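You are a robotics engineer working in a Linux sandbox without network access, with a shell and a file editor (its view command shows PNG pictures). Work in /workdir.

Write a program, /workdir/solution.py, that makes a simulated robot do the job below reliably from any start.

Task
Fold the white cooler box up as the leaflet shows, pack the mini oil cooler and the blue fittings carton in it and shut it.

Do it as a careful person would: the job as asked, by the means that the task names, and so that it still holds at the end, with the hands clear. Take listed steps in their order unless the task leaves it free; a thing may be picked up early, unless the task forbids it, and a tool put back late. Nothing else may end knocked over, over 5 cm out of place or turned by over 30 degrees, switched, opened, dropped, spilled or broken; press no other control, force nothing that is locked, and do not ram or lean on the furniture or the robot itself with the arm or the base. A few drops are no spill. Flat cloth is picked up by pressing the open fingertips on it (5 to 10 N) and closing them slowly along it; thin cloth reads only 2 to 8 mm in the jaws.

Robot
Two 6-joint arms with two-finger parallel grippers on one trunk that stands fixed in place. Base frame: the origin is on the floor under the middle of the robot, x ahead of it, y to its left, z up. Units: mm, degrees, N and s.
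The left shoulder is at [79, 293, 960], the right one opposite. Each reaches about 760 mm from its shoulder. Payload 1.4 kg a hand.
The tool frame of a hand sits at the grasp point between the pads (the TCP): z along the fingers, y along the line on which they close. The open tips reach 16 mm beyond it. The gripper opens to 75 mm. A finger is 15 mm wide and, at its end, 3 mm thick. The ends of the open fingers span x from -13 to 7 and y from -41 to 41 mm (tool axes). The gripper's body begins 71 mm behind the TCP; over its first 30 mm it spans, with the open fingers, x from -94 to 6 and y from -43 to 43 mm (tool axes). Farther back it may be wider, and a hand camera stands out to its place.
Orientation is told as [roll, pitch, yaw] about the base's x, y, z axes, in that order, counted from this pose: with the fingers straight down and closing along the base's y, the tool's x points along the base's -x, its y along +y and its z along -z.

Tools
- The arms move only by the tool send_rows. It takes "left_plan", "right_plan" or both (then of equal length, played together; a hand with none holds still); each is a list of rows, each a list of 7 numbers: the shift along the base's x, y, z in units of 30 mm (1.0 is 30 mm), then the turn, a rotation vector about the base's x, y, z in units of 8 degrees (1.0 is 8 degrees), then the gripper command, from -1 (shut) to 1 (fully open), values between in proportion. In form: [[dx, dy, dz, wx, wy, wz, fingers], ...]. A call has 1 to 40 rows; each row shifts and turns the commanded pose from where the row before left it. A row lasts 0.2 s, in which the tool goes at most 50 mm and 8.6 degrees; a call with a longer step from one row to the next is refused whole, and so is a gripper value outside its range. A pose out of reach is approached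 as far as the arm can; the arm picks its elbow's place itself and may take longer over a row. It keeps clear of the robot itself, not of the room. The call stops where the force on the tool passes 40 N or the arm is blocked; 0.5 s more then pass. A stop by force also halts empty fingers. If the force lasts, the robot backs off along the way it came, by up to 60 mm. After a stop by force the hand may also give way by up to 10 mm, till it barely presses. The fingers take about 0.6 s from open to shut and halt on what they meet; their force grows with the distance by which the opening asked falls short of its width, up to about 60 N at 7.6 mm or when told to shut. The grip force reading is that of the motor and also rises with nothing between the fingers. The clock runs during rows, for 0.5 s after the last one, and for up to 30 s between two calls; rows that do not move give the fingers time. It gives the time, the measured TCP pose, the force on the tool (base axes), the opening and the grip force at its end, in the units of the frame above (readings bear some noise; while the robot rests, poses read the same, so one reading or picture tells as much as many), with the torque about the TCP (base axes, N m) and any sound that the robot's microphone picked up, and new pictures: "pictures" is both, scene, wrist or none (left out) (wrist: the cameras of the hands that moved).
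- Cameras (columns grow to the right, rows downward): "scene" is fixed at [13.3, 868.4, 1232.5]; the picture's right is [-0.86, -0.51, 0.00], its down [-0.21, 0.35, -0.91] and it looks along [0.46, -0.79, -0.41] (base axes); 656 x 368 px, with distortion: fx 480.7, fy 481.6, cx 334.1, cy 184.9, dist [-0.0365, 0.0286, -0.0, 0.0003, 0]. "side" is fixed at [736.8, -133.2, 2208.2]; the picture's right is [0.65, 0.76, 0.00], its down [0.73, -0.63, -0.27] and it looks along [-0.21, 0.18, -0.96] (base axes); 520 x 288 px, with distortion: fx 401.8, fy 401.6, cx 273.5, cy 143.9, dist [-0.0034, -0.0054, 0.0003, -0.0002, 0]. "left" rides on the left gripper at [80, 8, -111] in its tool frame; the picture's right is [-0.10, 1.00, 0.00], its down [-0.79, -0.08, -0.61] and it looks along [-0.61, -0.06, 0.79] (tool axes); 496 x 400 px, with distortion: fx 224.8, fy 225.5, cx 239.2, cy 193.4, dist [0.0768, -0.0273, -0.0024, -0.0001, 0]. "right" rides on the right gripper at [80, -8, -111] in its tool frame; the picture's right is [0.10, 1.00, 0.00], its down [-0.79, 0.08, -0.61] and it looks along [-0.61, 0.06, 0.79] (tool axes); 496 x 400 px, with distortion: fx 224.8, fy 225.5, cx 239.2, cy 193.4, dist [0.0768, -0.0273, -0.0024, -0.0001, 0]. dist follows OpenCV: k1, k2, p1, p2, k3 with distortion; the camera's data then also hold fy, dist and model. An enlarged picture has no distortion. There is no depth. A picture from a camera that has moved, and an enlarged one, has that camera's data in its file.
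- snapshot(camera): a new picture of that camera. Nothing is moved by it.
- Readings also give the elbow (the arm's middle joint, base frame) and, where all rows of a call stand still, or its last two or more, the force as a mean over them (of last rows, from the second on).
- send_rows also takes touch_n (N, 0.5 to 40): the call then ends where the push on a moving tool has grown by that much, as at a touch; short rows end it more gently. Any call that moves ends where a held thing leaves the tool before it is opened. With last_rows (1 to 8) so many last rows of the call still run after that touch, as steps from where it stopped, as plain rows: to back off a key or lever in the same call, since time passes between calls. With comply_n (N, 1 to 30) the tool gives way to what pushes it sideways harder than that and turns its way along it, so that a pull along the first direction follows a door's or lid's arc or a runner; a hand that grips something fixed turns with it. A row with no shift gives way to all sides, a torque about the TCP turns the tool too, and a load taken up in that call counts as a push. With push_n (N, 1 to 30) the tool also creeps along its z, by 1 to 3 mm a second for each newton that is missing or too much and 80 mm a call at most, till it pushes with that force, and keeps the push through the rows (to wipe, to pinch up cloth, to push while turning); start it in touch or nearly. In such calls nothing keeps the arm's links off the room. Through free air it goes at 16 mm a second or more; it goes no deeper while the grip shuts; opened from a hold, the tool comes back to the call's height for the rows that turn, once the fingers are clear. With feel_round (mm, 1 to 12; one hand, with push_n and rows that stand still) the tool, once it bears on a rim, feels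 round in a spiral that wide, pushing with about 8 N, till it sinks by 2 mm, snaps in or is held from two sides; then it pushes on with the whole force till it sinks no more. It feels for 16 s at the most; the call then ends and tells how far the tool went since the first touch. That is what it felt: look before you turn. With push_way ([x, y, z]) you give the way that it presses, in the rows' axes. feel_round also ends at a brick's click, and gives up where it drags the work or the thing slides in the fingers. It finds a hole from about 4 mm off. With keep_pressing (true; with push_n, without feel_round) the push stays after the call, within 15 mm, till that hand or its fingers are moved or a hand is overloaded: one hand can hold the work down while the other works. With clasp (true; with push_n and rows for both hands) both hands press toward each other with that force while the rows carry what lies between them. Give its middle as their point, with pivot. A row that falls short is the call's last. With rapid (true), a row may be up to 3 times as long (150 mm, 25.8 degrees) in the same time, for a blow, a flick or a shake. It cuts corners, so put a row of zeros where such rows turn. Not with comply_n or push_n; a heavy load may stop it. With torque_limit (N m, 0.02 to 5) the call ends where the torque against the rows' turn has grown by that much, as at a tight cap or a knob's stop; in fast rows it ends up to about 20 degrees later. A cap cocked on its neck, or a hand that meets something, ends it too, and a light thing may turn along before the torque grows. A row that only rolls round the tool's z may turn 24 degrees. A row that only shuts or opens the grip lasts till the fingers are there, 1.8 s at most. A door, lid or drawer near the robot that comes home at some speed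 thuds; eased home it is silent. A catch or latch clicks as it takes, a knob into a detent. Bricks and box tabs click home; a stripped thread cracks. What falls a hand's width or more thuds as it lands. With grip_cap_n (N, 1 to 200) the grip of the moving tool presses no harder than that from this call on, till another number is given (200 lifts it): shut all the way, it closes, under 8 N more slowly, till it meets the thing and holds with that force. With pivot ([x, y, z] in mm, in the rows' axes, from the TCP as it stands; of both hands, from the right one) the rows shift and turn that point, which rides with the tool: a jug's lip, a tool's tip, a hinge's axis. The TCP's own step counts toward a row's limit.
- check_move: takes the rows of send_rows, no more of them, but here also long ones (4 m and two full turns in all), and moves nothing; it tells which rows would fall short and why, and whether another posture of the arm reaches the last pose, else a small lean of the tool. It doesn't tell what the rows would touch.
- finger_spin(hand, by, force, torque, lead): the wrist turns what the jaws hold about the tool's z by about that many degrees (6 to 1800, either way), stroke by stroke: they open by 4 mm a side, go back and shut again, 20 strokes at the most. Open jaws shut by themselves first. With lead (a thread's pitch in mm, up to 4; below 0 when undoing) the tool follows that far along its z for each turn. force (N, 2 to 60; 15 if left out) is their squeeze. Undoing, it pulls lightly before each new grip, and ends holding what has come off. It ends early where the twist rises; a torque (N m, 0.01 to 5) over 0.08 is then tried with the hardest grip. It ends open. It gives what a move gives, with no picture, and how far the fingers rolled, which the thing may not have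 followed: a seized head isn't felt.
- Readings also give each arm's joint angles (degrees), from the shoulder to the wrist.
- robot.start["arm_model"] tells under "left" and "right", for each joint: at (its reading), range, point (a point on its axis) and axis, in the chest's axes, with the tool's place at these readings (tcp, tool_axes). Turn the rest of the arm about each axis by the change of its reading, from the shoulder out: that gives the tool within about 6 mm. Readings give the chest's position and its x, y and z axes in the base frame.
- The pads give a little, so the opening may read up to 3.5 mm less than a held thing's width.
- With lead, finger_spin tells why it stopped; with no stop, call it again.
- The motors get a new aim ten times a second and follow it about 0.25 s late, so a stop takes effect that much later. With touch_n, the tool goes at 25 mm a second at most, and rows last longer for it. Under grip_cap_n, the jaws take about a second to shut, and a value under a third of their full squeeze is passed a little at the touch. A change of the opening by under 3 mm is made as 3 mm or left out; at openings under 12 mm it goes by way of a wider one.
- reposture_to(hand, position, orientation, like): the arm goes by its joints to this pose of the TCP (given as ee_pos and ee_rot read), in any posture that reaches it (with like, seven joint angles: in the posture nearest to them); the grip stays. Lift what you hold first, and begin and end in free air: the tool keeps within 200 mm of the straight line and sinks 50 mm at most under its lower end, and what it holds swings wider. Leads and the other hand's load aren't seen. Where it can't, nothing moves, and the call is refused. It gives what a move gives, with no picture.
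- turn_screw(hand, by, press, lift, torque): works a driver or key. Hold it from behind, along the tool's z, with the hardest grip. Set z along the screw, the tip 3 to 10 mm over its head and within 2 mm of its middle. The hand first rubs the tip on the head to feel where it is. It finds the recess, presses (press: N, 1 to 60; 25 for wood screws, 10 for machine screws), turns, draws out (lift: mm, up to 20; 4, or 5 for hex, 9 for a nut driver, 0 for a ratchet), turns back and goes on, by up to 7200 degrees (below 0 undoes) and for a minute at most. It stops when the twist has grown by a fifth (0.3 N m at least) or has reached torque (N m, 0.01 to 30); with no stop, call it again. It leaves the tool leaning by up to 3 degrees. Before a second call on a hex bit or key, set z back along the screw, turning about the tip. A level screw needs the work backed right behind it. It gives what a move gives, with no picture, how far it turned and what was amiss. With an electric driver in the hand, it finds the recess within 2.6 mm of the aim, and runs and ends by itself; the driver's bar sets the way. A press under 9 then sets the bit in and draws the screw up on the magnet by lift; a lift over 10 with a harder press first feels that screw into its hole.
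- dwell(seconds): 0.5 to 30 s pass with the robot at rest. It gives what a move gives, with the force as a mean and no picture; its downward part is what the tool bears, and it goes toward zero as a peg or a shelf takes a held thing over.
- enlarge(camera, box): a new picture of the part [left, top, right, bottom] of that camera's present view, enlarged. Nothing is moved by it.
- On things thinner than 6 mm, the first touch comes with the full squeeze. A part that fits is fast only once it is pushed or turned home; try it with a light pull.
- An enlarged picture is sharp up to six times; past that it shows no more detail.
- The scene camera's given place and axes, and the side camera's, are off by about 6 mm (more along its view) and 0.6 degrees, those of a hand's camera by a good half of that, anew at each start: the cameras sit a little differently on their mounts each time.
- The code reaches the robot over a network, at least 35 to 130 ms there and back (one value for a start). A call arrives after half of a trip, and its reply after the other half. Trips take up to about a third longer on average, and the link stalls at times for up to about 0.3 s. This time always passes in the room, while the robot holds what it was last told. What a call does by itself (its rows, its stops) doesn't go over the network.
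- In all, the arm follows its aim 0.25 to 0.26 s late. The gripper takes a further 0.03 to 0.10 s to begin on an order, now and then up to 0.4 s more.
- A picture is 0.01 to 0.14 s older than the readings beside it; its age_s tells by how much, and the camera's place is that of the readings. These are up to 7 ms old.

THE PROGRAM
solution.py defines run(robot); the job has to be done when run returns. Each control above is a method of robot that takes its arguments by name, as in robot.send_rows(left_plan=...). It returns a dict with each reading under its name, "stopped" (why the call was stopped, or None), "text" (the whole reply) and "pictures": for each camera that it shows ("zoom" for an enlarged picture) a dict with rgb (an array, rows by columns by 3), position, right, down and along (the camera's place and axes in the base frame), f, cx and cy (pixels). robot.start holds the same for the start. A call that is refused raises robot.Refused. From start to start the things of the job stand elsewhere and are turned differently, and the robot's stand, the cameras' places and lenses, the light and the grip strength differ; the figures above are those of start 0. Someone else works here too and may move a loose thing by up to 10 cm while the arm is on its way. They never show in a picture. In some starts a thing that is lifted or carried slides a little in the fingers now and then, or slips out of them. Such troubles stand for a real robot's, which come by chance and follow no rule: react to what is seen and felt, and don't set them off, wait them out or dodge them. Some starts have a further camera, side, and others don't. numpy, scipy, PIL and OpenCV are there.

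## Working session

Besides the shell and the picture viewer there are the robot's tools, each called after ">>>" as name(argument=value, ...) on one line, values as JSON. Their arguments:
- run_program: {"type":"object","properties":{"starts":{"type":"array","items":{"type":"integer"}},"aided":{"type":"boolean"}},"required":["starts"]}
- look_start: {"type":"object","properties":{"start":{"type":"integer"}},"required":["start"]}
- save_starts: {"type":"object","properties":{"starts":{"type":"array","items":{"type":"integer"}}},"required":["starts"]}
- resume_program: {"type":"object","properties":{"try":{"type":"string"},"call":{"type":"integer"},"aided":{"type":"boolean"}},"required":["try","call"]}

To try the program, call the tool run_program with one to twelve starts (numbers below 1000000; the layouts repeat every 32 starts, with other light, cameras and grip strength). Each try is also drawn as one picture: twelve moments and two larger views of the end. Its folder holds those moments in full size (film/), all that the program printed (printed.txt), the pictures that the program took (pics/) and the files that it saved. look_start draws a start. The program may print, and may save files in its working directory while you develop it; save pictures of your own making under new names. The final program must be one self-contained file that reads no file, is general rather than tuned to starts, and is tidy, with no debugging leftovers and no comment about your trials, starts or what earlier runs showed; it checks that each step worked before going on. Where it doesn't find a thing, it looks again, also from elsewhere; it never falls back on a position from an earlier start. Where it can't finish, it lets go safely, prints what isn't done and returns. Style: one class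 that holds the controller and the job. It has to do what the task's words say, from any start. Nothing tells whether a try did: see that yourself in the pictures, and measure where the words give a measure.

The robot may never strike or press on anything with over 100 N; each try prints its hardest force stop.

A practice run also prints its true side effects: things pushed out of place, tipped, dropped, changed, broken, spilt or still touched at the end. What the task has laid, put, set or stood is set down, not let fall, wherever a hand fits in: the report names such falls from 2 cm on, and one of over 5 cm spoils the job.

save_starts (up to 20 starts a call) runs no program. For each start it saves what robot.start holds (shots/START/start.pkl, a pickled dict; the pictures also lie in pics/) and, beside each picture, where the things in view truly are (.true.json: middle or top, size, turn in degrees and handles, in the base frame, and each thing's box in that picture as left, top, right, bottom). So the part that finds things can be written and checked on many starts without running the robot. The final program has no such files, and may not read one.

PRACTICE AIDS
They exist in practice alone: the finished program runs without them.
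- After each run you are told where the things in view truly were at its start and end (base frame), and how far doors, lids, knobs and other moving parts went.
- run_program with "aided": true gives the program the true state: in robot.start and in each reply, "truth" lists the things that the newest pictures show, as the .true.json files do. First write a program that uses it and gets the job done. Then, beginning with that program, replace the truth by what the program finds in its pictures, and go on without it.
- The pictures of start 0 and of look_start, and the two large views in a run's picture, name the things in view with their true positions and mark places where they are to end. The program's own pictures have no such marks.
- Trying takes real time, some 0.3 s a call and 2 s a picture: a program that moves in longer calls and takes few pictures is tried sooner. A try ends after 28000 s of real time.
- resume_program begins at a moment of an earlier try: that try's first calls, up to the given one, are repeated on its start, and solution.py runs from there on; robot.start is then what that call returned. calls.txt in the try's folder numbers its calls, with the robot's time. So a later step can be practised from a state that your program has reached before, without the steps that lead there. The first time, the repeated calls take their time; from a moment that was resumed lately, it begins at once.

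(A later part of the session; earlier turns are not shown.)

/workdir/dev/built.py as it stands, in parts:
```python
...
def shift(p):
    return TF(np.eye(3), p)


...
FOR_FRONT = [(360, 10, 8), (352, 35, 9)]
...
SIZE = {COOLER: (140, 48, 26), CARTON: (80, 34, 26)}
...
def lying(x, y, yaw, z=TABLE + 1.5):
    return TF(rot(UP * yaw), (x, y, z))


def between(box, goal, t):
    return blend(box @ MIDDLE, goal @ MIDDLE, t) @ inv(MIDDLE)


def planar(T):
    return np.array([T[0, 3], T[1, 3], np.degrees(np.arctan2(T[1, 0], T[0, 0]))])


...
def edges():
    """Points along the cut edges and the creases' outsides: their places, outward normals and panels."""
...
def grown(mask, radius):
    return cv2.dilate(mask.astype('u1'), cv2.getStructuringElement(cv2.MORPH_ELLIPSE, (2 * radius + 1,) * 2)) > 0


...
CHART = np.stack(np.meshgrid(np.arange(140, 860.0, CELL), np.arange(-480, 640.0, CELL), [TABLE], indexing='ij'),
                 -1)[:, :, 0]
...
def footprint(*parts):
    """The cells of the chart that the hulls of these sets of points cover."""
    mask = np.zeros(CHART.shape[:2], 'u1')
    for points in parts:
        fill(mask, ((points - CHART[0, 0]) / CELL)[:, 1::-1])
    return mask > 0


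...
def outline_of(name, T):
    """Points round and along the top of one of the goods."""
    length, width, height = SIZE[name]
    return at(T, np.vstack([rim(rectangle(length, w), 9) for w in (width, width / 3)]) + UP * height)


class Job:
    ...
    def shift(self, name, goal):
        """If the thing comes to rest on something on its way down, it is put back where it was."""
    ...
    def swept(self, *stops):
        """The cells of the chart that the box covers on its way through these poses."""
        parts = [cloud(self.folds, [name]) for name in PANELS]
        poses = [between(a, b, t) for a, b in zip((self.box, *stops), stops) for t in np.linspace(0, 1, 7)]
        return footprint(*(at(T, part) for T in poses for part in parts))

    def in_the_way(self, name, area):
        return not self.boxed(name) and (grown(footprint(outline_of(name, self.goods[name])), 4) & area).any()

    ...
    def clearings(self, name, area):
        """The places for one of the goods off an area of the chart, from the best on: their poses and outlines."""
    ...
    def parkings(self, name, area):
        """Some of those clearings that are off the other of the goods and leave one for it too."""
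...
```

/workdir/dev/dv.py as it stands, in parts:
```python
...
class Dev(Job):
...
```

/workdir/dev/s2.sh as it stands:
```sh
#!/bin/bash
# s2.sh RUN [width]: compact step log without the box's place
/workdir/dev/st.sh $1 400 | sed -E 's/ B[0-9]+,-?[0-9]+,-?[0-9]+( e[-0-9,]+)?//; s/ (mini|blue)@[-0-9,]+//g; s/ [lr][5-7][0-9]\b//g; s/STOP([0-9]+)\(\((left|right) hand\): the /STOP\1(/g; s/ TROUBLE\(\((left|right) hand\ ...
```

View /workdir/runs/095_start31/film.png

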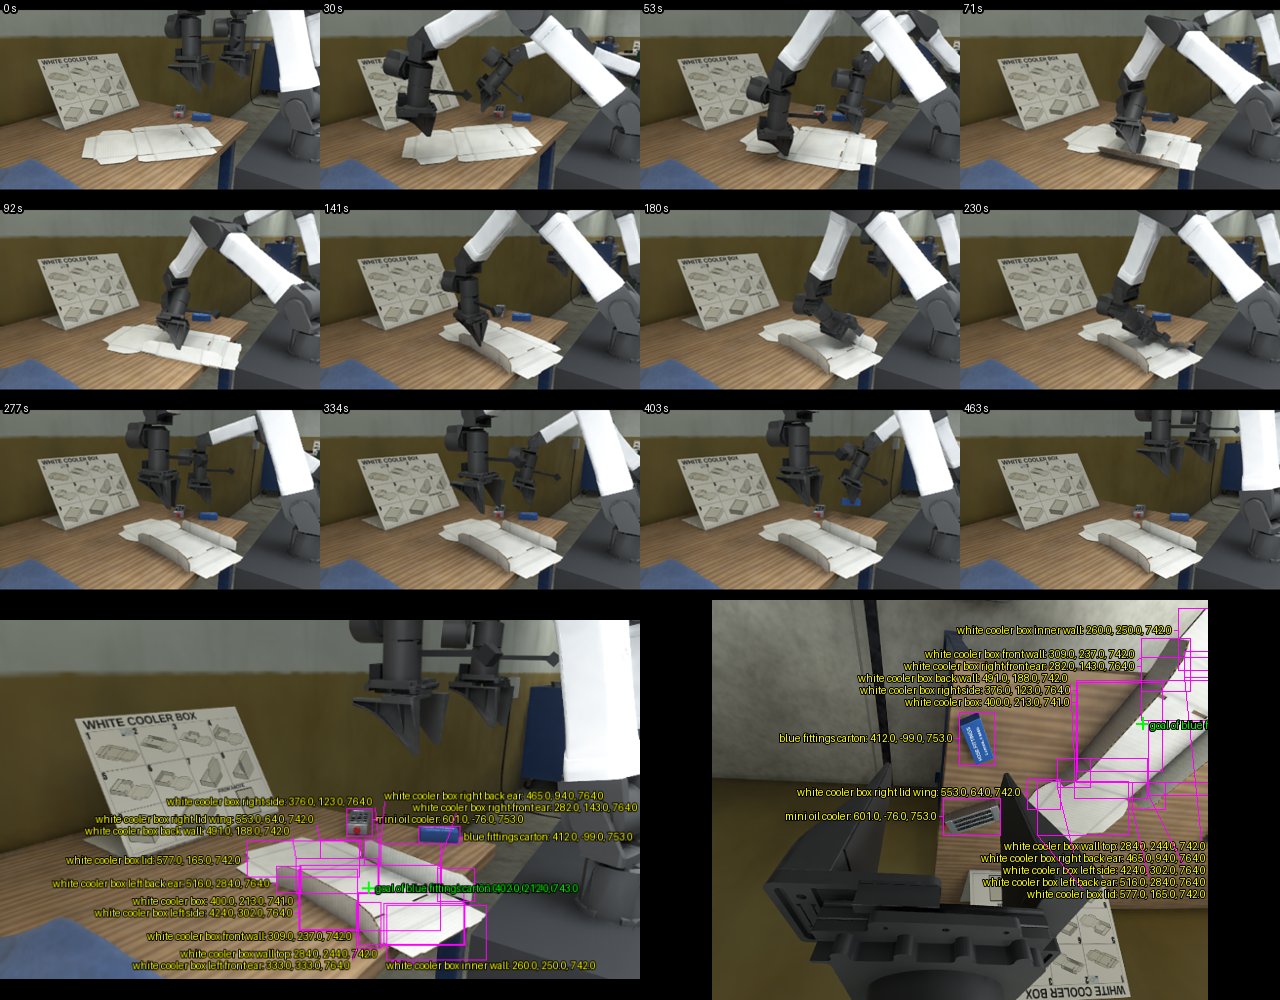

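```bash
cd /workdir; wc -l src/*.py; grep -n "def " src/h_job.py
```

```text
  325 src/a_geo.py
   52 src/b_const.py
   14 src/c_head.py
  186 src/d_see.py
  107 src/e_move.py
   70 src/f_plan.py
  269 src/g_steps.py
  161 src/h_job.py
 1184 total
4:    def look(s,*hands,search=(120,40)):
10:    def lookouts(s):
15:    def survey(s):
26:    def check(s,*hands,goods=()):
31:    def review(s):
43:    def until(s,what,done,step,places=None,tries=8):
56:    def swept(s,*stops):
60:    def in_the_way(s,name,area): return not s.boxed(name) and(grown(footprint(outline_of(name,s.goods[name])),4)&area).any()
61:    def route(s,places):
70:    def clearings(s,name,area):
77:    def parkings(s,name,area):
80:        def suits(outline):
85:    def park(s,name,*areas):
94:    def advance(s,goal):
100:    def is_flat(s): return max(s.folds['RS'],s.folds['LS'])<60
101:    def lies_at(s,goal): return np.less(apart(s.box@MIDDLE,goal@MIDDLE),(24,6) if s.is_flat() else(12,3.5)).all()
102:    def bring(s,places):
109:    def stand(s,name,least,places):
111:    def is_in(s,ear):
114:    def fold_front(s):
122:    def pack(s,name):
128:    def boxed(s,name): return s.folds['FW']>80 and(abs(at(inv(s.box),s.goods[name][:3,3])[:2])<(90,70)).all()
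129:    def packed(s,name):
133:    def stow(s,name): s.until('pack the '+name,partial(s.packed,name),partial(s.pack,name))
134:    def close(s):
143:    def is_locked(s): return s.seated>0 and s.clicks>=2 and s.folds['FW']>75
144:    def lid(s): return s.folds['BW']+s.folds['LID']
145:    def work(s):
157:def run(robot):
```

```bash
cd /workdir; sed -n 1,420p src/h_job.py | cut -c1-220
```

```text
    # ---- Keeping track

    def look(s,*hands,search=(120,40)):
        """Takes a picture with each of these hands; gives the pictures, each of which tells whether it shows the box."""
        views,was=[s.picture(hand) for hand in hands],s.box
        for view in views: view.found=s.fit(view,*search)
        s.suspect|=apart(s.box,was)[0]>20
        return views
    def lookouts(s):
        """Takes the open hands to one lookout after another."""
        for poses in LOOKOUTS:
            with suppress(Trouble): s.rise(); s.goto({h:s.hover(h,Key(poses[h],width=75)) for h in HANDS})
            yield
    def survey(s):
        """Finds the blank, the goods and the free part of the table."""
        views,unfitted=[],HANDS
        for _ in s.lookouts():
            unfitted=[hand for hand in unfitted if not s.fit_fingers(hand)]
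            for hand in HANDS: views+=s.look(hand,search=(120,40) if any(view.found for view in views) else(280,180))
        if not any(view.found for view in views): raise Unfinished('find the blank')
        for view in views: view.eye=s.eye(view,s.state)
        for name in SIZE:
            if not s.spot(name,views,380): raise Unfinished('find the '+name)
        s.chart(views); s.suspect=False
    def check(s,*hands,goods=()):
        """Makes sure that the box, or else these goods, are still to be seen near where they were."""
        views=s.look(*hands,search=(0,0) if goods else(120,40))
        if not(all(s.spot(name,views,12) or s.spot(name,views,120) for name in goods) if goods else any(view.found for view in views)):
            s.missing.update(goods); raise Trouble('something is not where it was')
    def review(s):
        """Looks, from the lookouts too if need be, until it is known where things are and how the bent flaps stand.

        A close picture may show little of the box, so its word is not taken for it that the box lies far from where it was expected."""
        with suppress(Trouble): s.rise()
        found=False
        if s.outcomes: next(s.lookouts()); s.decide([s.picture(hand) for hand in HANDS],s.outcomes); s.outcomes=[]
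        for i,_ in enumerate(itertools.chain([None],s.lookouts())):
            views=s.look(*(h for h in HANDS if i or norm((s.key[h].T-PARK[h])[:2,3])>5)); found|=any(view.found for view in views) and(i>0 or not s.suspect); s.suspect=False
            s.missing={name for name in s.missing if not(s.spot(name,views,15) or s.spot(name,views,380 if i else 120))}
            if found and not s.missing and all(s.folds[name]<0 for name in s.unsure()): return
        if s.missing or not found: raise Unfinished('find the '+(min(s.missing) if found else 'box'))
    def until(s,what,done,step,places=None,tries=8):
        """Repeats a step until what it is for is seen to be done. Where it has no room, the box is brought to another place."""
        for _ in range(tries):
            if done(): return
            try: step()
            except NoRoom:
                if places: s.bring(places); continue
            except Trouble: s.let_go()
            s.review()
        if not done(): raise Unfinished(what)

    # ---- Making room

    def swept(s,*stops):
        """The cells of the chart that the box covers on its way through these poses."""
        parts=[cloud(s.folds,[name]) for name in PANELS]; poses=[between(a,b,t) for a,b in zip((s.box,*stops),stops) for t in np.linspace(0,1,7)]
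        return footprint(*(at(T,part) for T in poses for part in parts))
    def in_the_way(s,name,area): return not s.boxed(name) and(grown(footprint(outline_of(name,s.goods[name])),4)&area).any()
    def route(s,places):
        """The best of these places for the box, the stops on a way there that keeps off the furniture, and the room that this takes."""
        best=(np.inf,)
        for place,detour in itertools.product(places,((0,0,0),(-45,0,0),(-45,-45,0),(0,-45,0))):
            goal=lying(*place); stops=[shift(detour)@between(s.box,goal,.5)]*any(detour)+[goal]; area=s.swept(*stops)
            cost=np.dot(apart(s.box@MIDDLE,goal@MIDDLE),(1,3))+2*norm(detour)+400*s.tried[place]+150*sum(s.in_the_way(name,area) for name in SIZE)
            cost+=5*(grown(area,4)&s.blocked).sum()+50*(area&s.blocked).sum()
            if cost<best[0]: best=(cost,place,stops,area)
        return best
    def clearings(s,name,area):
        """The places for one of the goods off an area of the chart, from the best on: their poses and outlines."""
        free=cv2.distanceTransform((~grown(area,5)&~grown(s.blocked,4)).astype('u1'),cv2.DIST_L2,3)*CELL; places=SPOTS[:,:3,3]
        outlines=rim(rectangle(*SIZE[name][:2]),25)@SPOTS[:,:3,:3].swapaxes(1,2)+places[:,None]; rows,columns,_=((outlines-CHART[0,0])/CELL).round().astype(int).T
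        room=np.minimum(free[rows,columns].min(0),2.5*(outlines[...,:2]-s.edges-5).min((1,2))); reach=(places-SHOULDER['right'])*(1,1,0); way=norm(places-s.goods[name][:3,3])
        cost=.3*np.maximum(norm(reach),450)+.05*abs((reach*SPOTS[:,:3,1]).sum(1))+.05*way-np.minimum(room,40); best=[i for i in cost.argsort() if room[i]>0 and way[i]>30]
        return SPOTS[best],outlines[best]
    def parkings(s,name,area):
        """Some of those clearings that are off the other of the goods and leave one for it too."""
        other,=set(SIZE)-{name}; taken=outline_of(other,s.goods[other])*(1,1,0)+UP*TABLE; left=s.clearings(other,area)[1][:150]
        def suits(outline):
            spare=distances(np.vstack(left),outline).reshape(len(left),-1).min(1).max() if len(left) and s.in_the_way(other,area) else 99
            return min(spare,distances(taken,outline).min())>30
        goals=list(itertools.islice((goal for goal,outline in zip(*s.clearings(name,area)) if suits(outline)),120))
        return goals[::1+len(goals)//30]
    def park(s,name,*areas):
        """Puts one of the goods down off an area; failing that, makes room for it or brings it to where it is easier to take."""
        other,=set(SIZE)-{name}
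        for area in(*areas,s.swept(s.box)):
            goals=s.parkings(name,area); moves=[(name,goal) for goal in goals] or[(other,goal) for goal in s.parkings(other,area) if not s.boxed(other)]
            for move in moves:
                with suppress(NoRoom): return s.shift(*move)
        if not goals: raise NoRoom
        s.drag(name,90*unit((goals[0]-s.goods[name])[:3,3]))
    def advance(s,goal):
        """Takes the box as far towards a goal as one hold allows."""
        flat=s.is_flat(); parts=1+int(np.divide(apart(s.box@MIDDLE,goal@MIDDLE),(170,42)).max()) if flat else 1
        for more in(1,2,4):
            with suppress(NoRoom): return(s.slide if flat else s.carry)(between(s.box,goal,1/parts/more))
        raise NoRoom
    def is_flat(s): return max(s.folds['RS'],s.folds['LS'])<60
    def lies_at(s,goal): return np.less(apart(s.box@MIDDLE,goal@MIDDLE),(24,6) if s.is_flat() else(12,3.5)).all()
    def bring(s,places):
        _,place,stops,area=s.route(places); s.tried[place]+=1
        for name in SIZE: s.until('move the %s aside'%name,lambda:not s.in_the_way(name,area),partial(s.park,name,area))
        for stop in stops: s.until('move the box',partial(s.lies_at,stop),partial(s.advance,stop),tries=9)

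    # ---- The job

    def stand(s,name,least,places):
        s.until('fold the flap '+name,lambda:s.folds[name]>=least,lambda:s.nip(name) if s.folds[name]<15.5 else s.turn(name),places,tries=12)
    def is_in(s,ear):
        """An ear that sticks out over a wall's crease would jam that wall."""
        return ear not in s.unsure() and s.folds[ear]>=84-1.5*s.tried[ear]
    def fold_front(s):
        """The wall top has to give before the inner wall does: only then do the two spring down into the slots."""
        wall,inner=s.folds['FW'],s.folds['WT']+s.folds['IW']
        if wall<75: s.clicks=0
        if wall+inner<min(18,11+3*s.tried['hoist']): s.nip('WT')
        elif wall<30 and inner<50: s.tried['hoist']+=1; s.hoist()
        elif wall>80 and inner>165 and s.seated<2: s.seat()
        else: s.seated=0; s.roll()
    def pack(s,name):
        berth=s.box@BERTH[name]
        try: s.shift(name,berth)
        except NoRoom:
            if s.boxed(name): s.drag(name,(berth-s.goods[name])[:3,3]*(1,1,0))
            else: s.park(name)
    def boxed(s,name): return s.folds['FW']>80 and(abs(at(inv(s.box),s.goods[name][:3,3])[:2])<(90,70)).all()
    def packed(s,name):
        """Whether one of the goods lies within the walls, with room for the lid's flaps round it."""
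        outline=outline_of(name,inv(s.box)@s.goods[name])
        return s.folds['FW']>80 and(abs(outline[:,:2]-(0,3))<(80,56)).all()
    def stow(s,name): s.until('pack the '+name,partial(s.packed,name),partial(s.pack,name))
    def close(s):
        """The goods may have slid to where the lid's wings are to go, so they are looked at first."""
        s.missing.update(SIZE); s.review()
        for name in SIZE:
            try: s.stow(name)
            except Unfinished:
                if not s.boxed(name): raise
        if s.folds['BW']<15: s.lift()
        else: s.shut()
    def is_locked(s): return s.seated>0 and s.clicks>=2 and s.folds['FW']>75
    def lid(s): return s.folds['BW']+s.folds['LID']
    def work(s):
        s.survey()
        for name in sorted(FOR_SIDE,key=lambda name:s.route(FOR_SIDE[name])[0]): s.bring(FOR_SIDE[name]); s.stand(name,78,FOR_SIDE[name])
        s.bring(FOR_FRONT)
        for name in('RF','LF','LB','RB'): s.until('fold the ear '+name,partial(s.is_in,name),partial(s.ear,name),FOR_FRONT,tries=10)
        s.until('lock the front wall',s.is_locked,s.fold_front,FOR_FRONT,tries=14)
        for name in SIZE: s.stow(name)
        s.bring(FOR_WINGS)
        for name,least in(('RW',87),('LW',87),('TK',42)): s.stand(name,least,FOR_WINGS)
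        s.bring(FOR_LID)
        s.until('shut the lid',lambda:s.lid()>150,s.close,FOR_LID)
        if s.lid()<174: raise Unfinished('keep the lid down')
def run(robot):
    job=Job(robot)
    try: job.work()
    except Unfinished as what: job.let_go(); print('Not done: could not',what)
    except robot.Refused as why: job.anchor(*HANDS); job.let_go(); print('Not done: the box is not shut, as a call was refused:',why)
```

```bash
cd /workdir; cat src/b_const.py | cut -c1-220; grep -n "FOR_" src/a_geo.py | cut -c1-260; cat dev/dry2.py | cut -c1-200
```

```text
# ---- What is estimated from the pictures

# Each arm has joint offsets, sag under its own weight, a tilt of its shoulder and an error in its camera's mount.
# SHAKE is the part of a camera's error that changes from picture to picture.
CAMERA={'left':slice(0,24),'right':slice(24,48),'scene':slice(48,54)}
CAMERAS,SHAKE,BOX,FOLDS=slice(0,54),slice(54,60),slice(60,63),slice(63,77)
DRIFT=.004
FOLD={name:FOLDS.start+i for i,name in enumerate(HINGE)}
ARM_DOUBT=[1,1.5,1.5,2.5,1.5,1.5]+[.01,.15,.25,.5,.8,.01]+[3,3,3,.5,.5,.3]+[3,3,3,.3,.3,.3]
DOUBT=np.r_[ARM_DOUBT,ARM_DOUBT,[5]*3,[.5]*3,[.3]*3,[.08]*3,[300,300,180],[.2]*len(HINGE)]
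BALL=np.array([unit(v) for v in itertools.product((-1,0,1),repeat=3) if any(v)])
def reckon(hand,q,error):
    """Where a tool truly is when its joints read q."""
    return shoulder_tilt(hand,error)@fk(hand,q+error[:6]+error[6:12]*weight_torques(hand,q))
def shoulder_tilt(hand,error): return shift(SHOULDER[hand])@twist(error[12:18])@shift(-SHOULDER[hand])
def around(centre,radius,step):
    """A grid of places round a pose."""
    offsets=np.arange(-radius,radius+.1,step); return centre[:3,3]+[(x,y,0) for x in offsets for y in offsets]
def hunt(view,probes,rate,places,guess,turn,step):
    """Tries a thing's probe points at these places, turned both ways from a guess; gives the best rating and pose."""
    best=(-np.inf,guess); seen=at(inv(view.eye),places).astype('f4')[:,None]; count=int(np.ceil(np.radians(turn)*norm(probes[:,:2]).max()/step))
    for angle in np.linspace(-turn,turn,2*count+1):
        R=guess[:3,:3]@rot(UP*angle); rating=rate(view,project(view.camera,seen+(probes@R.T@view.eye[:3,:3]).astype('f4')))
        if rating.max()>best[0]: best=(rating.max(),TF(R,places[rating.argmax()]))
    return best
def vote(view,colour,pixels):
    """From -0.5 to 0.5 by how much the pixels have that colour; 0 where they are hidden."""
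    return sample(view.votes[colour],pixels)
def on_top(xs,ys,z=26): return [(x,y,z) for x in xs for y in ys]
def rate_cooler(view,pixels):
    """Dark fins in a grey frame, between red caps."""
    fins,frame,caps=np.split(pixels,[15,33],1); mean=lambda colour,part:vote(view,colour,part).mean(1)
    return mean('dark',fins)-mean('dark',frame)+.4*mean('grey',frame)+.2*mean('red',caps)-.1
def rate_carton(view,pixels):
    """Blue inside its outline and none beside it."""
    inside,high,low=np.split(vote(view,'blue',pixels),3,1); return inside.mean(1)-np.minimum(high,low).mean(1)
def ring(length,width,z): return on_top((-27,-9,9,27),(-width,width),z)+on_top((-length,length),(-9,0,9),z)
LOOKS={COOLER:('dark',rate_cooler,np.array(on_top((-41,-20,0,20,41),(-13.5,0,13.5))+on_top((-25,25),(-21,-6.7,6.7,21))+on_top((-48,48),(-13.5,-4,0,4,13.5))+on_top((-66,66),(0,),17))),
       CARTON:('blue',rate_carton,np.array(ring(38,15,26)+ring(42,19,26)+ring(42,19,0)))}
CELL=5
CHART=np.stack(np.meshgrid(np.arange(140,860.,CELL),np.arange(-480,640.,CELL),[TABLE],indexing='ij'),-1)[:,:,0]
SPOTS=np.array([lying(*place,TABLE) for place in itertools.product(range(280,680,15),range(-340,200,15),range(-60,120,30))])
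def footprint(*parts):
    """The cells of the chart that the hulls of these sets of points cover."""
    mask=np.zeros(CHART.shape[:2],'u1')
    for points in parts: fill(mask,((points-CHART[0,0])/CELL)[:,1::-1])
    return mask>0
def box_footprint(box,folds): return footprint(*(at(box,cloud(folds,[n])) for n in PANELS))
def outline_of(name,T):
    """Points round and along the top of one of the goods."""
    length,width,height=SIZE[name]; return at(T,np.vstack([rim(rectangle(length,w),9) for w in(width,width/3)])+UP*height)
228:FOR_SIDE={'RS':[(365,30,-55),(355,75,-50),(380,215,-105),(355,-10,-62)],'LS':[(365,150,-90),(375,215,-80),(375,90,-102),(428,-20,-46)]}
229:FOR_FRONT=[(360,10,8),(352,35,9)]
230:FOR_WINGS=[(530,0,50),(535,25,53),(528,70,54),(535,110,58)]
231:FOR_LID=[(410,10,10),(410,50,10)]
"""kinematic dry run of the whole job with nominal outcomes: dry2.py layout..."""
import sys,pickle,time,json,glob; sys.path.insert(0,'/workdir/dev'); import build
from built import *
from multiprocessing import Pool
np.set_printoptions(precision=0,suppress=True,linewidth=200)
ENV={0:(202,-209,(739,344),(671,-68),510),1:(299,-330,(792,322),(664,-52),416),2:(242,-196,(777,338),(677,-68),532),3:(233,-302,(758,322),(796,-93),429),4:(202,-299,(774,166),(774,-268),429),5:(246,-3
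 6:(210,-200,(735,300),(765,-130),530),7:(200,-200,(720,300),(755,-115),530),8:(230,-355,(755,200),(740,-235),380),9:(245,-195,(755,325),(745,-100),535),10:(245,-350,(815,130),(800,-300),380),11:(255,
 12:(250,-300,(795,210),(820,-220),425),13:(205,-345,(780,160),(690,-255),375),14:(195,-290,(725,180),(750,-270),425),15:(205,-245,(775,250),(750,-180),480),16:(255,-165,(765,380),(735,-40),570),17:(2
class Fake:
    class Refused(Exception): pass
    def __init__(s,n): s.start=pickle.load(open(f'/workdir/shots/{n}/start.pkl','rb')); s.T={h:tool_pose(s.start,h) for h in HANDS}; s.w={h:75. for h in HANDS}; s.t=0; s.n=0; s.out=[]
    def reply(s):
        r={'stopped':None}; s.n+=1
        for h,T in s.T.items(): r[h+'_ee_pos']=T[:3,3]; r[h+'_ee_rot']=Rotation.from_matrix(T[:3,:3]@DOWN).as_euler('xyz',degrees=True); r[h+'_width']=s.w[h]
        return r
    def send_rows(s,**k):
        H=[h for h in HANDS if h+'_plan' in k]; n=len(k[H[0]+'_plan']); assert 1<=n<=40; worst={}
        for i in range(n):
            for h in H:
                r=np.array(k[h+'_plan'][i]); assert norm(r[:3])*30<=50 and norm(r[3:6])*8<=8.6
                s.T[h]=TF(rot(r[3:6]*8)@s.T[h][:3,:3],s.T[h][:3,3]+30*r[:3]); s.w[h]=max((r[6]+1)*37.5,s.job.key[h].width)
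                q=ik(h,s.T[h]); m=-99 if q is None else min((q-JOINT_LOW).min(),(JOINT_HIGH-q).min())
                if m<0: worst[h]=round(m)
            if not worst:
                S=[spheres(h,ik(h,s.T[h]),s.w[h]) for h in HANDS]; s.gap=min(s.gap,gap(*S)); s.plat=min(s.plat,off_platform(np.vstack(S)))
                for h in H:
                    if not s.job.key[h].force.any(): s.furn=min(s.furn,clearance(s.T[h],s.w[h],s.job.furniture))
        if worst: s.out.append('LIMIT%s'%worst)
        s.t+=n*.2+.6; return s.reply()
    def check_move(s,**k): assert len(next(iter(k.values())))<=40; return {}
    def dwell(s,seconds): s.t+=seconds; return s.reply()
class Dry(Job):
    def look(s,*hands,search=None): s.covariance=np.diag(DOUBT*0+.01); s.robot.t+=.5*len(hands); s.pics+=len(hands); return [SimpleNamespace(found=True) for h in hands]
    def spot(s,*a): return True
    def settle(s,*a): s.robot.t+=.8
    def trim(s,*a): pass
    def miss(s,h): return ZERO
    def true_pose(s,h): return s.key[h].T if h in s.key else tool_pose(s.last,h)
    def survey(s):
        for _ in s.lookouts(): pass
        n=s.n; T={}; s.pics=12
        for f in glob.glob(f'/workdir/shots/{n}/pics/*.true.json'):
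            for t in json.load(open(f))['things']: T[t['name']]=t
        g=lambda k:(*T[k]['centre'][:2],T[k]['yaw']); st=s.state.copy(); st[BOX]=g('white cooler box'); s.believe(st); s.goods={k:lying(*g(k),TABLE) for k in SIZE}
        near,right,a,b,shirt=ENV[n]; s.edges=np.array([near,right]); a,b=np.array([(*a,TABLE),(*b,TABLE)])
        leaf=footprint(np.array([a,b,a+(200,0,0),b+(200,0,0)])); s.blocked=leaf|footprint(np.array([(x,y,0) for x in(near+30,near+400) for y in(shirt,900)]))
        low=CHART[s.blocked&grown(~s.blocked,2)][::3]; s.furniture=np.vstack([low+UP*15,low+UP*42,*(np.linspace(a,b,28)+(.45*z,0,z) for z in range(60,200,25))])
    def choose(s,options,*a,**k):
        name=options[0][1].func.__name__[:-5]; arg=[x for x in options[0][1].args if isinstance(x,str)]
        try: r=super().choose(options,*a,**k)
        except NoRoom:
            if name!='shift' or s.folds['FW']>80: s.robot.out.append('NOROOM-'+name+str(arg))
            raise
        c=[c for c,m in options if m is r[1]][0]; s.robot.out.append('%s%s:%s%d'%(name,''.join(x[:2] for x in arg),r[0][0].upper(),c)); return r
    def slide(s,goal):
        try: super().slide(goal); s.robot.out.append('slide')
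        except NoRoom: s.robot.out.append('NOROOM-slide'); raise
    def route(s,places):
        r=super().route(places); s.robot.out.append('>%s%s%s'%(r[1],'+via'*(len(r[2])-1),' HIT%d'%(s.swept(*r[2])&s.blocked).sum() if(s.swept(*r[2])&s.blocked).any() else'')); return r
    def seat(s): s.clicks=2; super().seat()
    def picture(s,h): return None
    def decide(s,views,outcomes): s.expect(**outcomes[-1])
    def review(s):
        R=s.robot
        if min(R.gap,R.plat,R.furn)<0: R.out.append('[gap%d plat%d furn%d]'%(R.gap,R.plat,R.furn))
        R.gap=R.plat=R.furn=99; super().review()
def one(n):
    R=Fake(n); R.gap=R.plat=R.furn=99; s=R.job=Dry(R); s.n=n; s.furniture=np.array([[2000,0,0.]]); t=time.time()
    try: s.work()
    except(Unfinished,Trouble) as e: R.out.append('UNFINISHED %r'%e)
    return '%d: %s | %d calls %d pics sim %d cpu %d'%(n,' '.join(k for k,_ in itertools.groupby(R.out))[:1100],R.n,s.pics,R.t,time.time()-t)
if __name__=='__main__':
    with Pool(2) as p:
        for o in p.imap(one,map(int,sys.argv[1:])): print(o,flush=True)
```

```bash
cd /workdir; cat dev/dv.py | cut -c1-200; dev/s2.sh 095_start31 150 | head -70; grep -n "def shift" -A32 src/g_steps.py | cut -c1-240
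```

```text
"""dev subclass of the built Job: logging, comparison with the truth, resume"""
import sys,pickle,copy,time,os,traceback
import built
from built import *
np.set_printoptions(precision=1,suppress=True,linewidth=200)
SHORT={'left side':'LS','right side':'RS','left front ear':'LF','right front ear':'RF','left back ear':'LB','right back ear':'RB','front wall':'FW','wall top':'WT','inner wall':'IW','back wall':'BW','
PV={'LS':(-91.5,0),'RS':(91.5,0),'FW':(0,-71.6),'BW':(0,71.5)}
SKIP=('jl','robot','views','snaps','trace','skip','rescue','stop','t0')
def fmt(v): return ','.join('%.0f'%x for x in v)
class Dev(Job):
    friction=False; rescue=True; skip=0; stop=999
    def __init__(s,robot,resume=None):
        s.views=[]; s.jl=[]; s.snaps={}; s.trace=[]; s.t0=time.time()
        if resume:
            s.__dict__.update(pickle.load(open('/workdir/runs/%s/snaps.pkl'%resume[0],'rb'))[resume[1]]); s.robot=robot; s.__dict__.setdefault('suspect',False); s.__dict__.setdefault('trail',dict.from
            return
        s.n=0; s.tf={}; s.tb=None; s.tg={}; s.line=''; s.index=0; s.depth=0; s.tilt=0; super().__init__(robot); s.truth(robot.start)
    def truth(s,r):
        T={}
        for t in r.get('truth',[]):
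            n=t['name']
            if n in SIZE: s.tg[n]=np.r_[t['centre'],t['yaw'],t.get('tilt',0)]
            elif n=='white cooler box': T['']=t
            elif 'now' in t:
                k=SHORT.get(n.replace('white cooler box','').strip(' :,-()').replace("'s ",''))
                if k: T[k]=t; s.tf[k]=t['now']
        if '' in T:
            c=T['']['centre']; s.tb=np.r_[c[:2],T['']['yaw']]; s.tilt=T[''].get('tilt',0); A=np.array([(0,0)]+[PV[n] for n in PV if n in T],float); B=np.array([c[:2]]+[T[n]['pivot'][:2] for n in PV if
            if len(A)>2:
                z=((B-B.mean(0))@[1,1j]*np.conj((A-A.mean(0))@[1,1j])).sum(); z/=abs(z); o=B.mean(0)@[1,1j]-z*(A.mean(0)@[1,1j]); s.tb=np.array([o.real,o.imag,np.degrees(np.angle(z))])
    def call(s,name,**k):
        r=super().call(name,**k); s.n+=1; s.truth(r)
        for key,text in r.items():
            if 'out of reach' in key: s.say('SHORT%d(%s)'%(s.n,text[:90]))
        if r.get('heard'): s.say('HEARD(%s)'%r['heard'])
        if r.get('stopped'): s.trace.append('%d STOPTEXT '%s.n+r['text'][:420].replace('\n',' | ')); s.say('STOP%d(%s)'%(s.n,r['stopped'][:50]))
        if name=='send_rows':
            for h in HANDS:
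                if h+'_plan' in k: s.jl.append((s.n,h,ik(h,s.commanded[h]),s.joints_for(h,s.key[h].T),s.joints(h),s.lag[h].copy(),s.key[h].force,s.miss(h)))
            B=inv(lying(*s.tb)) if s.tb is not None else np.eye(4)
            s.trace.append('%d t%.0f '%(s.n,r['time'])+' '.join('%s want %s at %s F%s w%.1f'%(h[0],fmt(at(inv(s.box)@s.key[h].T,s.key[h].contact)),fmt(at(inv(s.box)@s.true_pose(h),s.key[h].contact)),f
                +' | '+' '.join('%s%.0f'%kv for kv in s.tf.items() if abs(kv[1]-s.__dict__.setdefault('shown',{}).get(kv[0],0))>.9)+' B%s t%s'%(fmt(s.tb) if s.tb is not None else'',s.tilt)); s.shown=d
        return r
    def say(s,t): s.line+=' '+t
    def flush(s):
        if s.line: print(s.line.strip()[:230],flush=True); s.trace.append('## '+s.line)
        s.line=''
    def fit(s,view,*search,**more):
        rec=dict(n=s.n,view=view,search=search,state=s.state.copy(),cov=s.covariance.copy(),card=dict(s.card),goods=dict(s.goods),tf=dict(s.tf),tb=s.tb,tg=dict(s.tg),last={k:v for k,v in s.last.items(
        ok=super().fit(view,*search,**more); met=s.align(view,s.state,s.unsure(),(2.5,))[2]; rec.update(view=None,name=view.name,camera=view.camera,after=s.state.copy(),ok=ok); s.views.append(rec)
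        s.say('%s%d%s'%(view.name[0],met*99.9,'' if ok else'!')); return ok
    def choose(s,options,*a,**k):
        r=super().choose(options,*a,**k); m=r[1]; s.say('%s%s:%s(%s)'%(m.func.__name__[:-5],''.join(x[:3] for x in m.args if isinstance(x,str)),r[0][0].upper(),','.join(map(str,m.keywords.values()))))
    def goto(s,goal):
        try: super().goto(goal)
        except Short: s.say('GOTOSHORT'); raise
    def allows(s,hand,keys):
        ok=super().allows(hand,keys)
        if not ok: s.say('NOTALLOWED')
        return ok
    def decide(s,views,outcomes): super().decide(views,outcomes); s.say('DECIDE(%s)'%fmt([s.folds[n] for n in outcomes[0]]))
    def slide(s,goal): super().slide(goal); s.say('slid to %s'%fmt(planar(goal)))
    def let_go(s): s.say('TROUBLE(%s)'%str(sys.exc_info()[1])[:40]); super().let_go()
    def compare(s):
        if s.tb is None: return
        e=s.state[BOX]-s.tb; e[2]=(e[2]+180)%360-180; was=s.__dict__.get('told',{}); s.told=dict(s.tf); bad={}
        s.say('B%s e%s'%(fmt(s.tb),fmt(e)))
        for n,a in s.tf.items():
            d=s.folds[n]-a
            if abs(a-was.get(n,0))>3 or abs(d)>5: s.say('%s%.0f%+.0f%s'%(n,a,d,'?'*(n in s.unsure())))
            if abs(d)>7 or n in s.unsure(): bad[n]=a
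        if s.rescue and(bad or norm(e[:2])>30):
            st=s.state.copy(); s.say('RESCUE')
            if norm(e[:2])>30: st[BOX]=s.tb; s.doubt(BOX,(10,10,3))
            for n,a in bad.items(): st[FOLD[n]]=a; s.covariance[FOLD[n]]=s.covariance[:,FOLD[n]]=0; s.doubt(FOLD[n],2)
            s.believe(st)
    def spot(s,name,views,radius):
        ok=super().spot(name,views,radius)
        if ok and name in s.tg:
            g=s.tg[name]; e=planar(inv(lying(g[0],g[1],g[3]))@lying(*s.tb)@inv(s.box)@s.goods[name]); e[2]=(e[2]+90)%180-90; s.say('%s@%s e%s'%(name[:4],fmt(g),fmt(e)))
        elif not ok: s.say('%s!%d'%(name[:4],radius))
        return ok
    def fit_fingers(s,hand): ok=super().fit_fingers(hand); s.say('ff%s%d'%(hand[0],ok)); return ok
    def snap(s):
        s.snaps[s.n]=copy.deepcopy({k:v for k,v in s.__dict__.items() if k not in SKIP}); s.snaps[s.n]['last'].pop('pictures',None); s.say('[%d t%.0f]'%(s.n,s.last['time']))
    def review(s):
        try: super().review()
        except Unfinished:
            s.say('LOST')
            if not s.rescue: raise
            for n in s.missing: g=s.tg[n]; s.goods[n]=lying(g[0],g[1],g[3],g[2]-13)
            s.missing=set()
        s.compare(); s.snap(); s.flush()
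        if s.last['time']>s.stop: raise Unfinished('stop')
    def top(s,f,*a,**k):
        if s.depth==0:
            s.index+=1
            if s.index<s.skip: return
        s.depth+=1
        try: f(*a,**k)
        finally: s.depth-=1
    def survey(s):
        def f(): Job.survey(s); s.probe(); s.say('edges %s'%fmt(s.edges)); s.compare(); s.index+=1; s.snap(); s.index-=1; s.flush()
        s.top(f)
    def probe(s):
        if not s.friction: return
        out=[]
        def goq(Q,n=2):
            P={}
            for h,q in Q.items():
                T=fk(h,q); was=s.commanded[h]; s.commanded[h]=T; P[h+'_plan']=[(np.r_[(T[:3,3]-was[:3,3])/30/n,rotvec(T[:3,:3]@was[:3,:3].T)/8/n,1]).tolist()]*n
            s.call('send_rows',**P)
        for x,y,lean in((330,200,5),(480,160,30)):
            P={h:np.array([x,SIDE[h]*y,850.]) for h in HANDS}; s.goto({h:Key(pose(P[h],leaning(h,P[h],lean)),width=75) for h in HANDS}); Q={h:ik(h,s.commanded[h]) for h in HANDS}; w=np.array([1,1,-1,1
            for a in(3,0,None,-3,0,None,.3,.6,.3,0,-.3,-.6,-.9,-1.2,-1.5):
                if a is None: s.call('dwell',seconds=2)
                else: goq({h:Q[h]+a*w for h in HANDS})
                out.append((x,a,{h:(s.joints(h)-Q[h])*w for h in HANDS}))
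        pickle.dump(out,open('probe.pkl','wb'))
    def bring(s,places):
        if s.depth==0 and s.index+1==s.skip:
            for p in places: s.tried[p]=0
        s.top(super().bring,places)
    def until(s,*a,**k): s.top(super().until,*a,**k)
    def route(s,places): r=super().route(places); s.say('>%s%s'%(fmt(r[1]),'+via'*(len(r[2])-1))); return r
    def save(s):
        s.flush(); pickle.dump(s.jl,open('jl.pkl','wb')); pickle.dump(s.views,open('views.pkl','wb')); pickle.dump(s.snaps,open('snaps.pkl','wb')); open('trace.txt','w').write('\n'.join(s.trace)+'\n')
        open('steps.txt','w').write('\n'.join(t[3:] for t in s.trace if t.startswith('##'))+'\n')
def go(robot,resume=None,cls=Dev,**options):
    if resume and isinstance(resume[-1],str):
        import glob
        resume=[(f.split('/')[-2],n) for r in resume for f in glob.glob('/workdir/runs/%s_*/snaps.pkl'%r) for n,v in pickle.load(open(f,'rb')).items() if abs(v['last']['time']-robot.start['time'])<.3 
    options['stop']=options.get('stop',999)+robot.start['time']
    s=cls(robot,resume); s.__dict__.update(options); out=sys.stdout; sys.stdout=open(os.devnull,'w')
    try: s.work(); s.say('DONE')
    except(Trouble,Unfinished) as e: s.say('UNFINISHED %r'%e)
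    except Exception: s.say('CRASH'); s.trace.append('## '+traceback.format_exc())
    finally: last=s.line; s.save(); sys.stdout=out; print(last[-60:],'t%.0f real %.0f'%(s.last['time'],time.time()-s.t0))
 ffl1 ffr0 ffr1 r0! edges 285,-160 [18 t15]
 >380,215,-105 >375,215,-80 >375,215,-80 slid to 375,215,-80 [30 t45]
 slid to 375,215,-80 [39 t58]
 nipLS:L(0,0,-1,50) l29 [51 t78]
 turnLS:L(0,0,-1,15) [67 t126]
 >380,215,-105 carry:L(LS,20,0,-1) [79 t144]
 nipRS:L(0,0,1,50) [92 t165]
 nipRS:L(48,0,1,50) [106 t188]
 turnRS:L(0,-12,1,15) [121 t235]
 >352,35,9 shiftblu:R(12,-1,0,24) [140 t268]
 shiftblu:R(0,-1,0,24)! r47! r42! [157 t295]
 shiftblu:R(0,-1,0,24) r41! r43! r44! [174 t324]
 shiftblu:R(12,-1,0,24) [191 t351]
 shiftblu:L(24,1,0,24) l0! l0! l4 [211 t383]
 shiftblu:R(24,-1,0,24) [226 t409]
 shiftblu:R(24,-1,0,24) [243 t435]
 shiftblu:R(0,-1,0,24) r47! r28! r36! [264 t462]
 UNFINISHED Unfinished('move the blue fittings carton aside')
171:    def shift_keys(s,name,goal,tilt,spin,end,play):
172-        """One of the goods is taken by its long sides and set down at a goal, either way round."""
173-        start,width=s.goods[name],SIZE[name][1]; goal=goal@TF(rot(UP*end),ZERO); grasp=pose(UP*9,axes((tan(tilt),0,-1),(spin,0,0)))
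174-        def key(T,z,width,**more): return Key(shift(UP*z)@T@grasp,width=width,**more)
175-        hold=partial(key,width=width,shut=True)
176-        return [key(start,36 if play>10 else 23,width+play),key(start,0,width+play,rows=4),hold(start,0,rows=5),hold(start,70,rows=3),hold(goal,70),hold(goal,54),
177-                hold(goal,4,rows=5),hold(goal,0,force=-2*UP,rows=3),key(goal,0,width+6,rows=2),key(goal,50,width+6,rows=4)]
178:    def shifts(s,name,goal):
179-        return variants(s.shift_keys,name,goal,tilt=spread(.2,12,24,36),spin=EITHER,end={0:0,180:0},play={10:0,7:5} if s.boxed(name) else{24:0,10:15}),[name,*filter(s.packed,SIZE)]
180:    def shift(s,name,goal):
181-        """If the thing comes to rest on something on its way down, it is put back where it was."""
182-        hand,keys=s.begin(*s.shifts(name,goal),goods=[name]); s.missing.add(name); s.move(hand,keys[1]); s.move(hand,keys[2],grip_cap_n=25)
183-        if not 20<s.width(hand)<SIZE[name][1]+5: raise Trouble('the %s is not in the fingers'%name)
184-        start=s.goods[name]; s.load=hand; s.move(hand,keys[3]); s.goto({hand:keys[4]}); s.goods[name]=goal; s.move(hand,keys[5]); s.settle(hand)
185-        s.move(hand,*keys[6:8]); release=keys[8:]
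186-        if s.miss(hand)[2]<-14:
187-            s.move(hand,keys[4].but(rows=4)); s.goto({hand:keys[3]}); s.goods[name]=start; s.suspect=True
188-            s.move(hand,keys[2].but(force=-2*UP,rows=8)); release=keys[1::-1]
189-        s.load=None; s.move(hand,*release,grip_cap_n=200)
190-    def drag_keys(s,name,way,along,lean,roll):
191-        """A fingertip presses on one of the goods and draws it along the table."""
192-        start=at(s.goods[name],(along*SIZE[name][0],0,26)); R=leaning('right',start,lean,roll); down=pressing(start,R,-12*UP); pull=down.force+7*unit(way)
193-        return [*touch_down(down),down.but(force=pull,rows=2),pressing(start+way,R,pull,rows=10),pressing(start+way,R,down.force,rows=3)]
194-    def drag(s,name,way):
195-        options=variants(s.drag_keys,name,way,along=spread(12,.3),lean={15:0,28:1,40:3,50:6},roll=spread(.02,45,90))
196-        pins=s.wall_pins if s.folds['BW']>5 else partial(s.pins_on,[(0,185),(50,185),(-50,185),(0,94)],18,[])
197-        hand,keys=s.begin(options,[name],pins if s.boxed(name) else None,[name]); s.missing.add(name); s.move(hand,*keys[1:]); s.goods[name]=shift(way)@s.goods[name]
198-        s.move(hand,keys[-1].but(T=s.true_pose(hand),rows=2))
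199-    def lift_keys(s,name,along,tilt,spin,share):
200-        """The lid is raised by one of its standing flaps; the hand turns by a share of the lid's angle."""
201-        point,out,axis=crease(name); start,top=s.folds['BW'],68; frame=lambda angle:s.box@panel(name,{**s.folds,'BW':angle}); R=frame(start)[:3,:3]@axes(-out+axis*tan(tilt),spin*axis)
202-        def key(angle,width,depth=16,pull=0,**more):
203-            cos,sin=cos_sin(angle)
204-            return Key(pose(at(frame(angle),point+out*(36.5-depth)+axis*along),rot(s.box_way(share*(angle-start),0,0))@R),s.box_way(0,-sin,cos)*pull,width,**more)
205-        grip=partial(key,width=3,shut=True); rest=.6*top-8
206-        return [key(start,26,-14),key(start,26,rows=3),grip(start,rows=5),*(grip(angle,pull=2,rows=2) for angle in np.linspace(start,top,5)[1:]),
207-                grip(rest,rows=3),key(rest,22,rows=2),key(rest,22,-14)]
208-    def lifts(s):
209-        options=variants(s.lift_keys,'TK',along=spread(.05,35),tilt=spread(.15,15,30),spin=EITHER,share={.72:0})
210-        for name,way in(('RW',1),('LW',-1)): options+=variants(s.lift_keys,name,along={0:0},tilt={0:0,-15*way:1.5},spin=EITHER,share={.15:.7,.4:2})
211-        spots=[at(inv(s.box)@s.goods[name],(x*SIZE[name][0],0,26)) for x in(0,.25,-.25) for name in SIZE]
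212-        return options,HINGE,partial(s.pins_on,spots,16,[cloud({**s.folds,'BW':70},['LID','TK','RW','LW'])])
```

```bash
cd /workdir; cat > /tmp/a31.py <<'E'
import sys; sys.path.insert(0,'/workdir/dev')
from dv import *
run,n=sys.argv[1],int(sys.argv[2])
s=Dev(None,(run,n))
print('box',planar(s.box),'edges',s.edges,{k:planar(v) for k,v in s.goods.items()},{k:round(v) for k,v in s.folds.items() if abs(v)>5}, dict(s.tried))
img=np.full((*CHART.shape[:2],3),255,'u1'); img[s.blocked]=(120,120,120)
ims=[]
for place,detour in itertools.product(FOR_FRONT,((0,0,0),(-45,0,0),(-45,-45,0),(0,-45,0))):
    goal=lying(*place); stops=[shift(detour)@between(s.box,goal,.5)]*any(detour)+[goal]; area=s.swept(*stops)
    print(place,detour,(grown(area,4)&s.blocked).sum(),(area&s.blocked).sum(),[(k[:4],s.in_the_way(k,area),len(s.clearings(k,area)[0]),len(s.parkings(k,area))) for k in SIZE])
    im=img.copy(); im[area]=(255,220,180); im[s.swept(s.box)]=(200,160,100); im[s.swept(goal)&~s.swept(s.box)&False]=(0,0,0)
    for k,c in zip(SIZE,((0,0,0),(255,0,0))): im[footprint(outline_of(k,s.goods[k]))]=c
    im[(CHART[...,0]<s.edges[0])|(CHART[...,1]<s.edges[1])]//=2
    ims.append(cv2.resize(im[::-1,::-1],None,fx=2,fy=2,interpolation=0))
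cv2.imwrite('/tmp/a31.png',np.vstack([np.hstack(ims[0:2]),np.hstack(ims[4:6])]))
E
python3 /tmp/a31.py 095_start31 121
```

```text
box [ 385.4  212.9 -104.6] edges [ 285. -160.] {'mini oil cooler': array([586. , -73. , -62.3]), 'blue fittings carton': array([460. , -53. ,  30.5])} {'RS': 85, 'LS': 86, 'RF': -11, 'RB': -12, 'LF': -11, 'LB': -13} {(375, 215, -80): 1, ('left', (-105, 195)): 1, ('right', (115, 0)): 1, ('left', (-115, 92)): 1, ('right', (115, -95)): 1, "('left', 'nip_keys', ('LS',), {'along': 0, 'tilt': 0, 'spin': -1, 'top': 50})": 1, "('left', 'turn_keys', ('LS',), {'along': 0, 'tilt': 0, 'spin': -1, 'skew': 15})": 1, (380, 215, -105): 1, "('left', 'carry_keys', (array([[ -0.3,   1. ,   0. , 380. ],\n       [ -1. ,  -0.3,   0. , 215. ],\n       [  0. ,   0. ,   1. , 741.5],\n       [  0. ,   0. ,   0. ,   1. ]]),), {'side': 'LS', 'along': 20, 'tilt': 0, 'spin': -1})": 1, "('left', 'nip_keys', ('RS',), {'along': 0, 'tilt': 0, 'spin': 1, 'top': 50})": 1, "('left', 'nip_keys', ('RS',), {'along': 48, 'tilt': 0, 'spin': 1, 'top': 50})": 1, "('left', 'turn_keys', ('RS',), {'along': 0, 'tilt': -12, 'spin': 1, 'skew': 15})": 1}
(360, 10, 8) (0, 0, 0) 0 0 [('mini', np.False_, 140, 29), ('blue', np.True_, 405, 19)]
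(360, 10, 8) (-45, 0, 0) 0 0 [('mini', np.False_, 140, 29), ('blue', np.True_, 405, 19)]
(360, 10, 8) (-45, -45, 0) 0 0 [('mini', np.False_, 140, 29), ('blue', np.True_, 400, 19)]
(360, 10, 8) (0, -45, 0) 0 0 [('mini', np.False_, 131, 27), ('blue', np.True_, 393, 18)]
(352, 35, 9) (0, 0, 0) 0 0 [('mini', np.False_, 143, 29), ('blue', np.True_, 422, 19)]
(352, 35, 9) (-45, 0, 0) 0 0 [('mini', np.False_, 143, 29), ('blue', np.True_, 422, 19)]
(352, 35, 9) (-45, -45, 0) 0 0 [('mini', np.False_, 143, 29), ('blue', np.True_, 422, 19)]
(352, 35, 9) (0, -45, 0) 0 0 [('mini', np.False_, 142, 29), ('blue', np.True_, 417, 19)]
```

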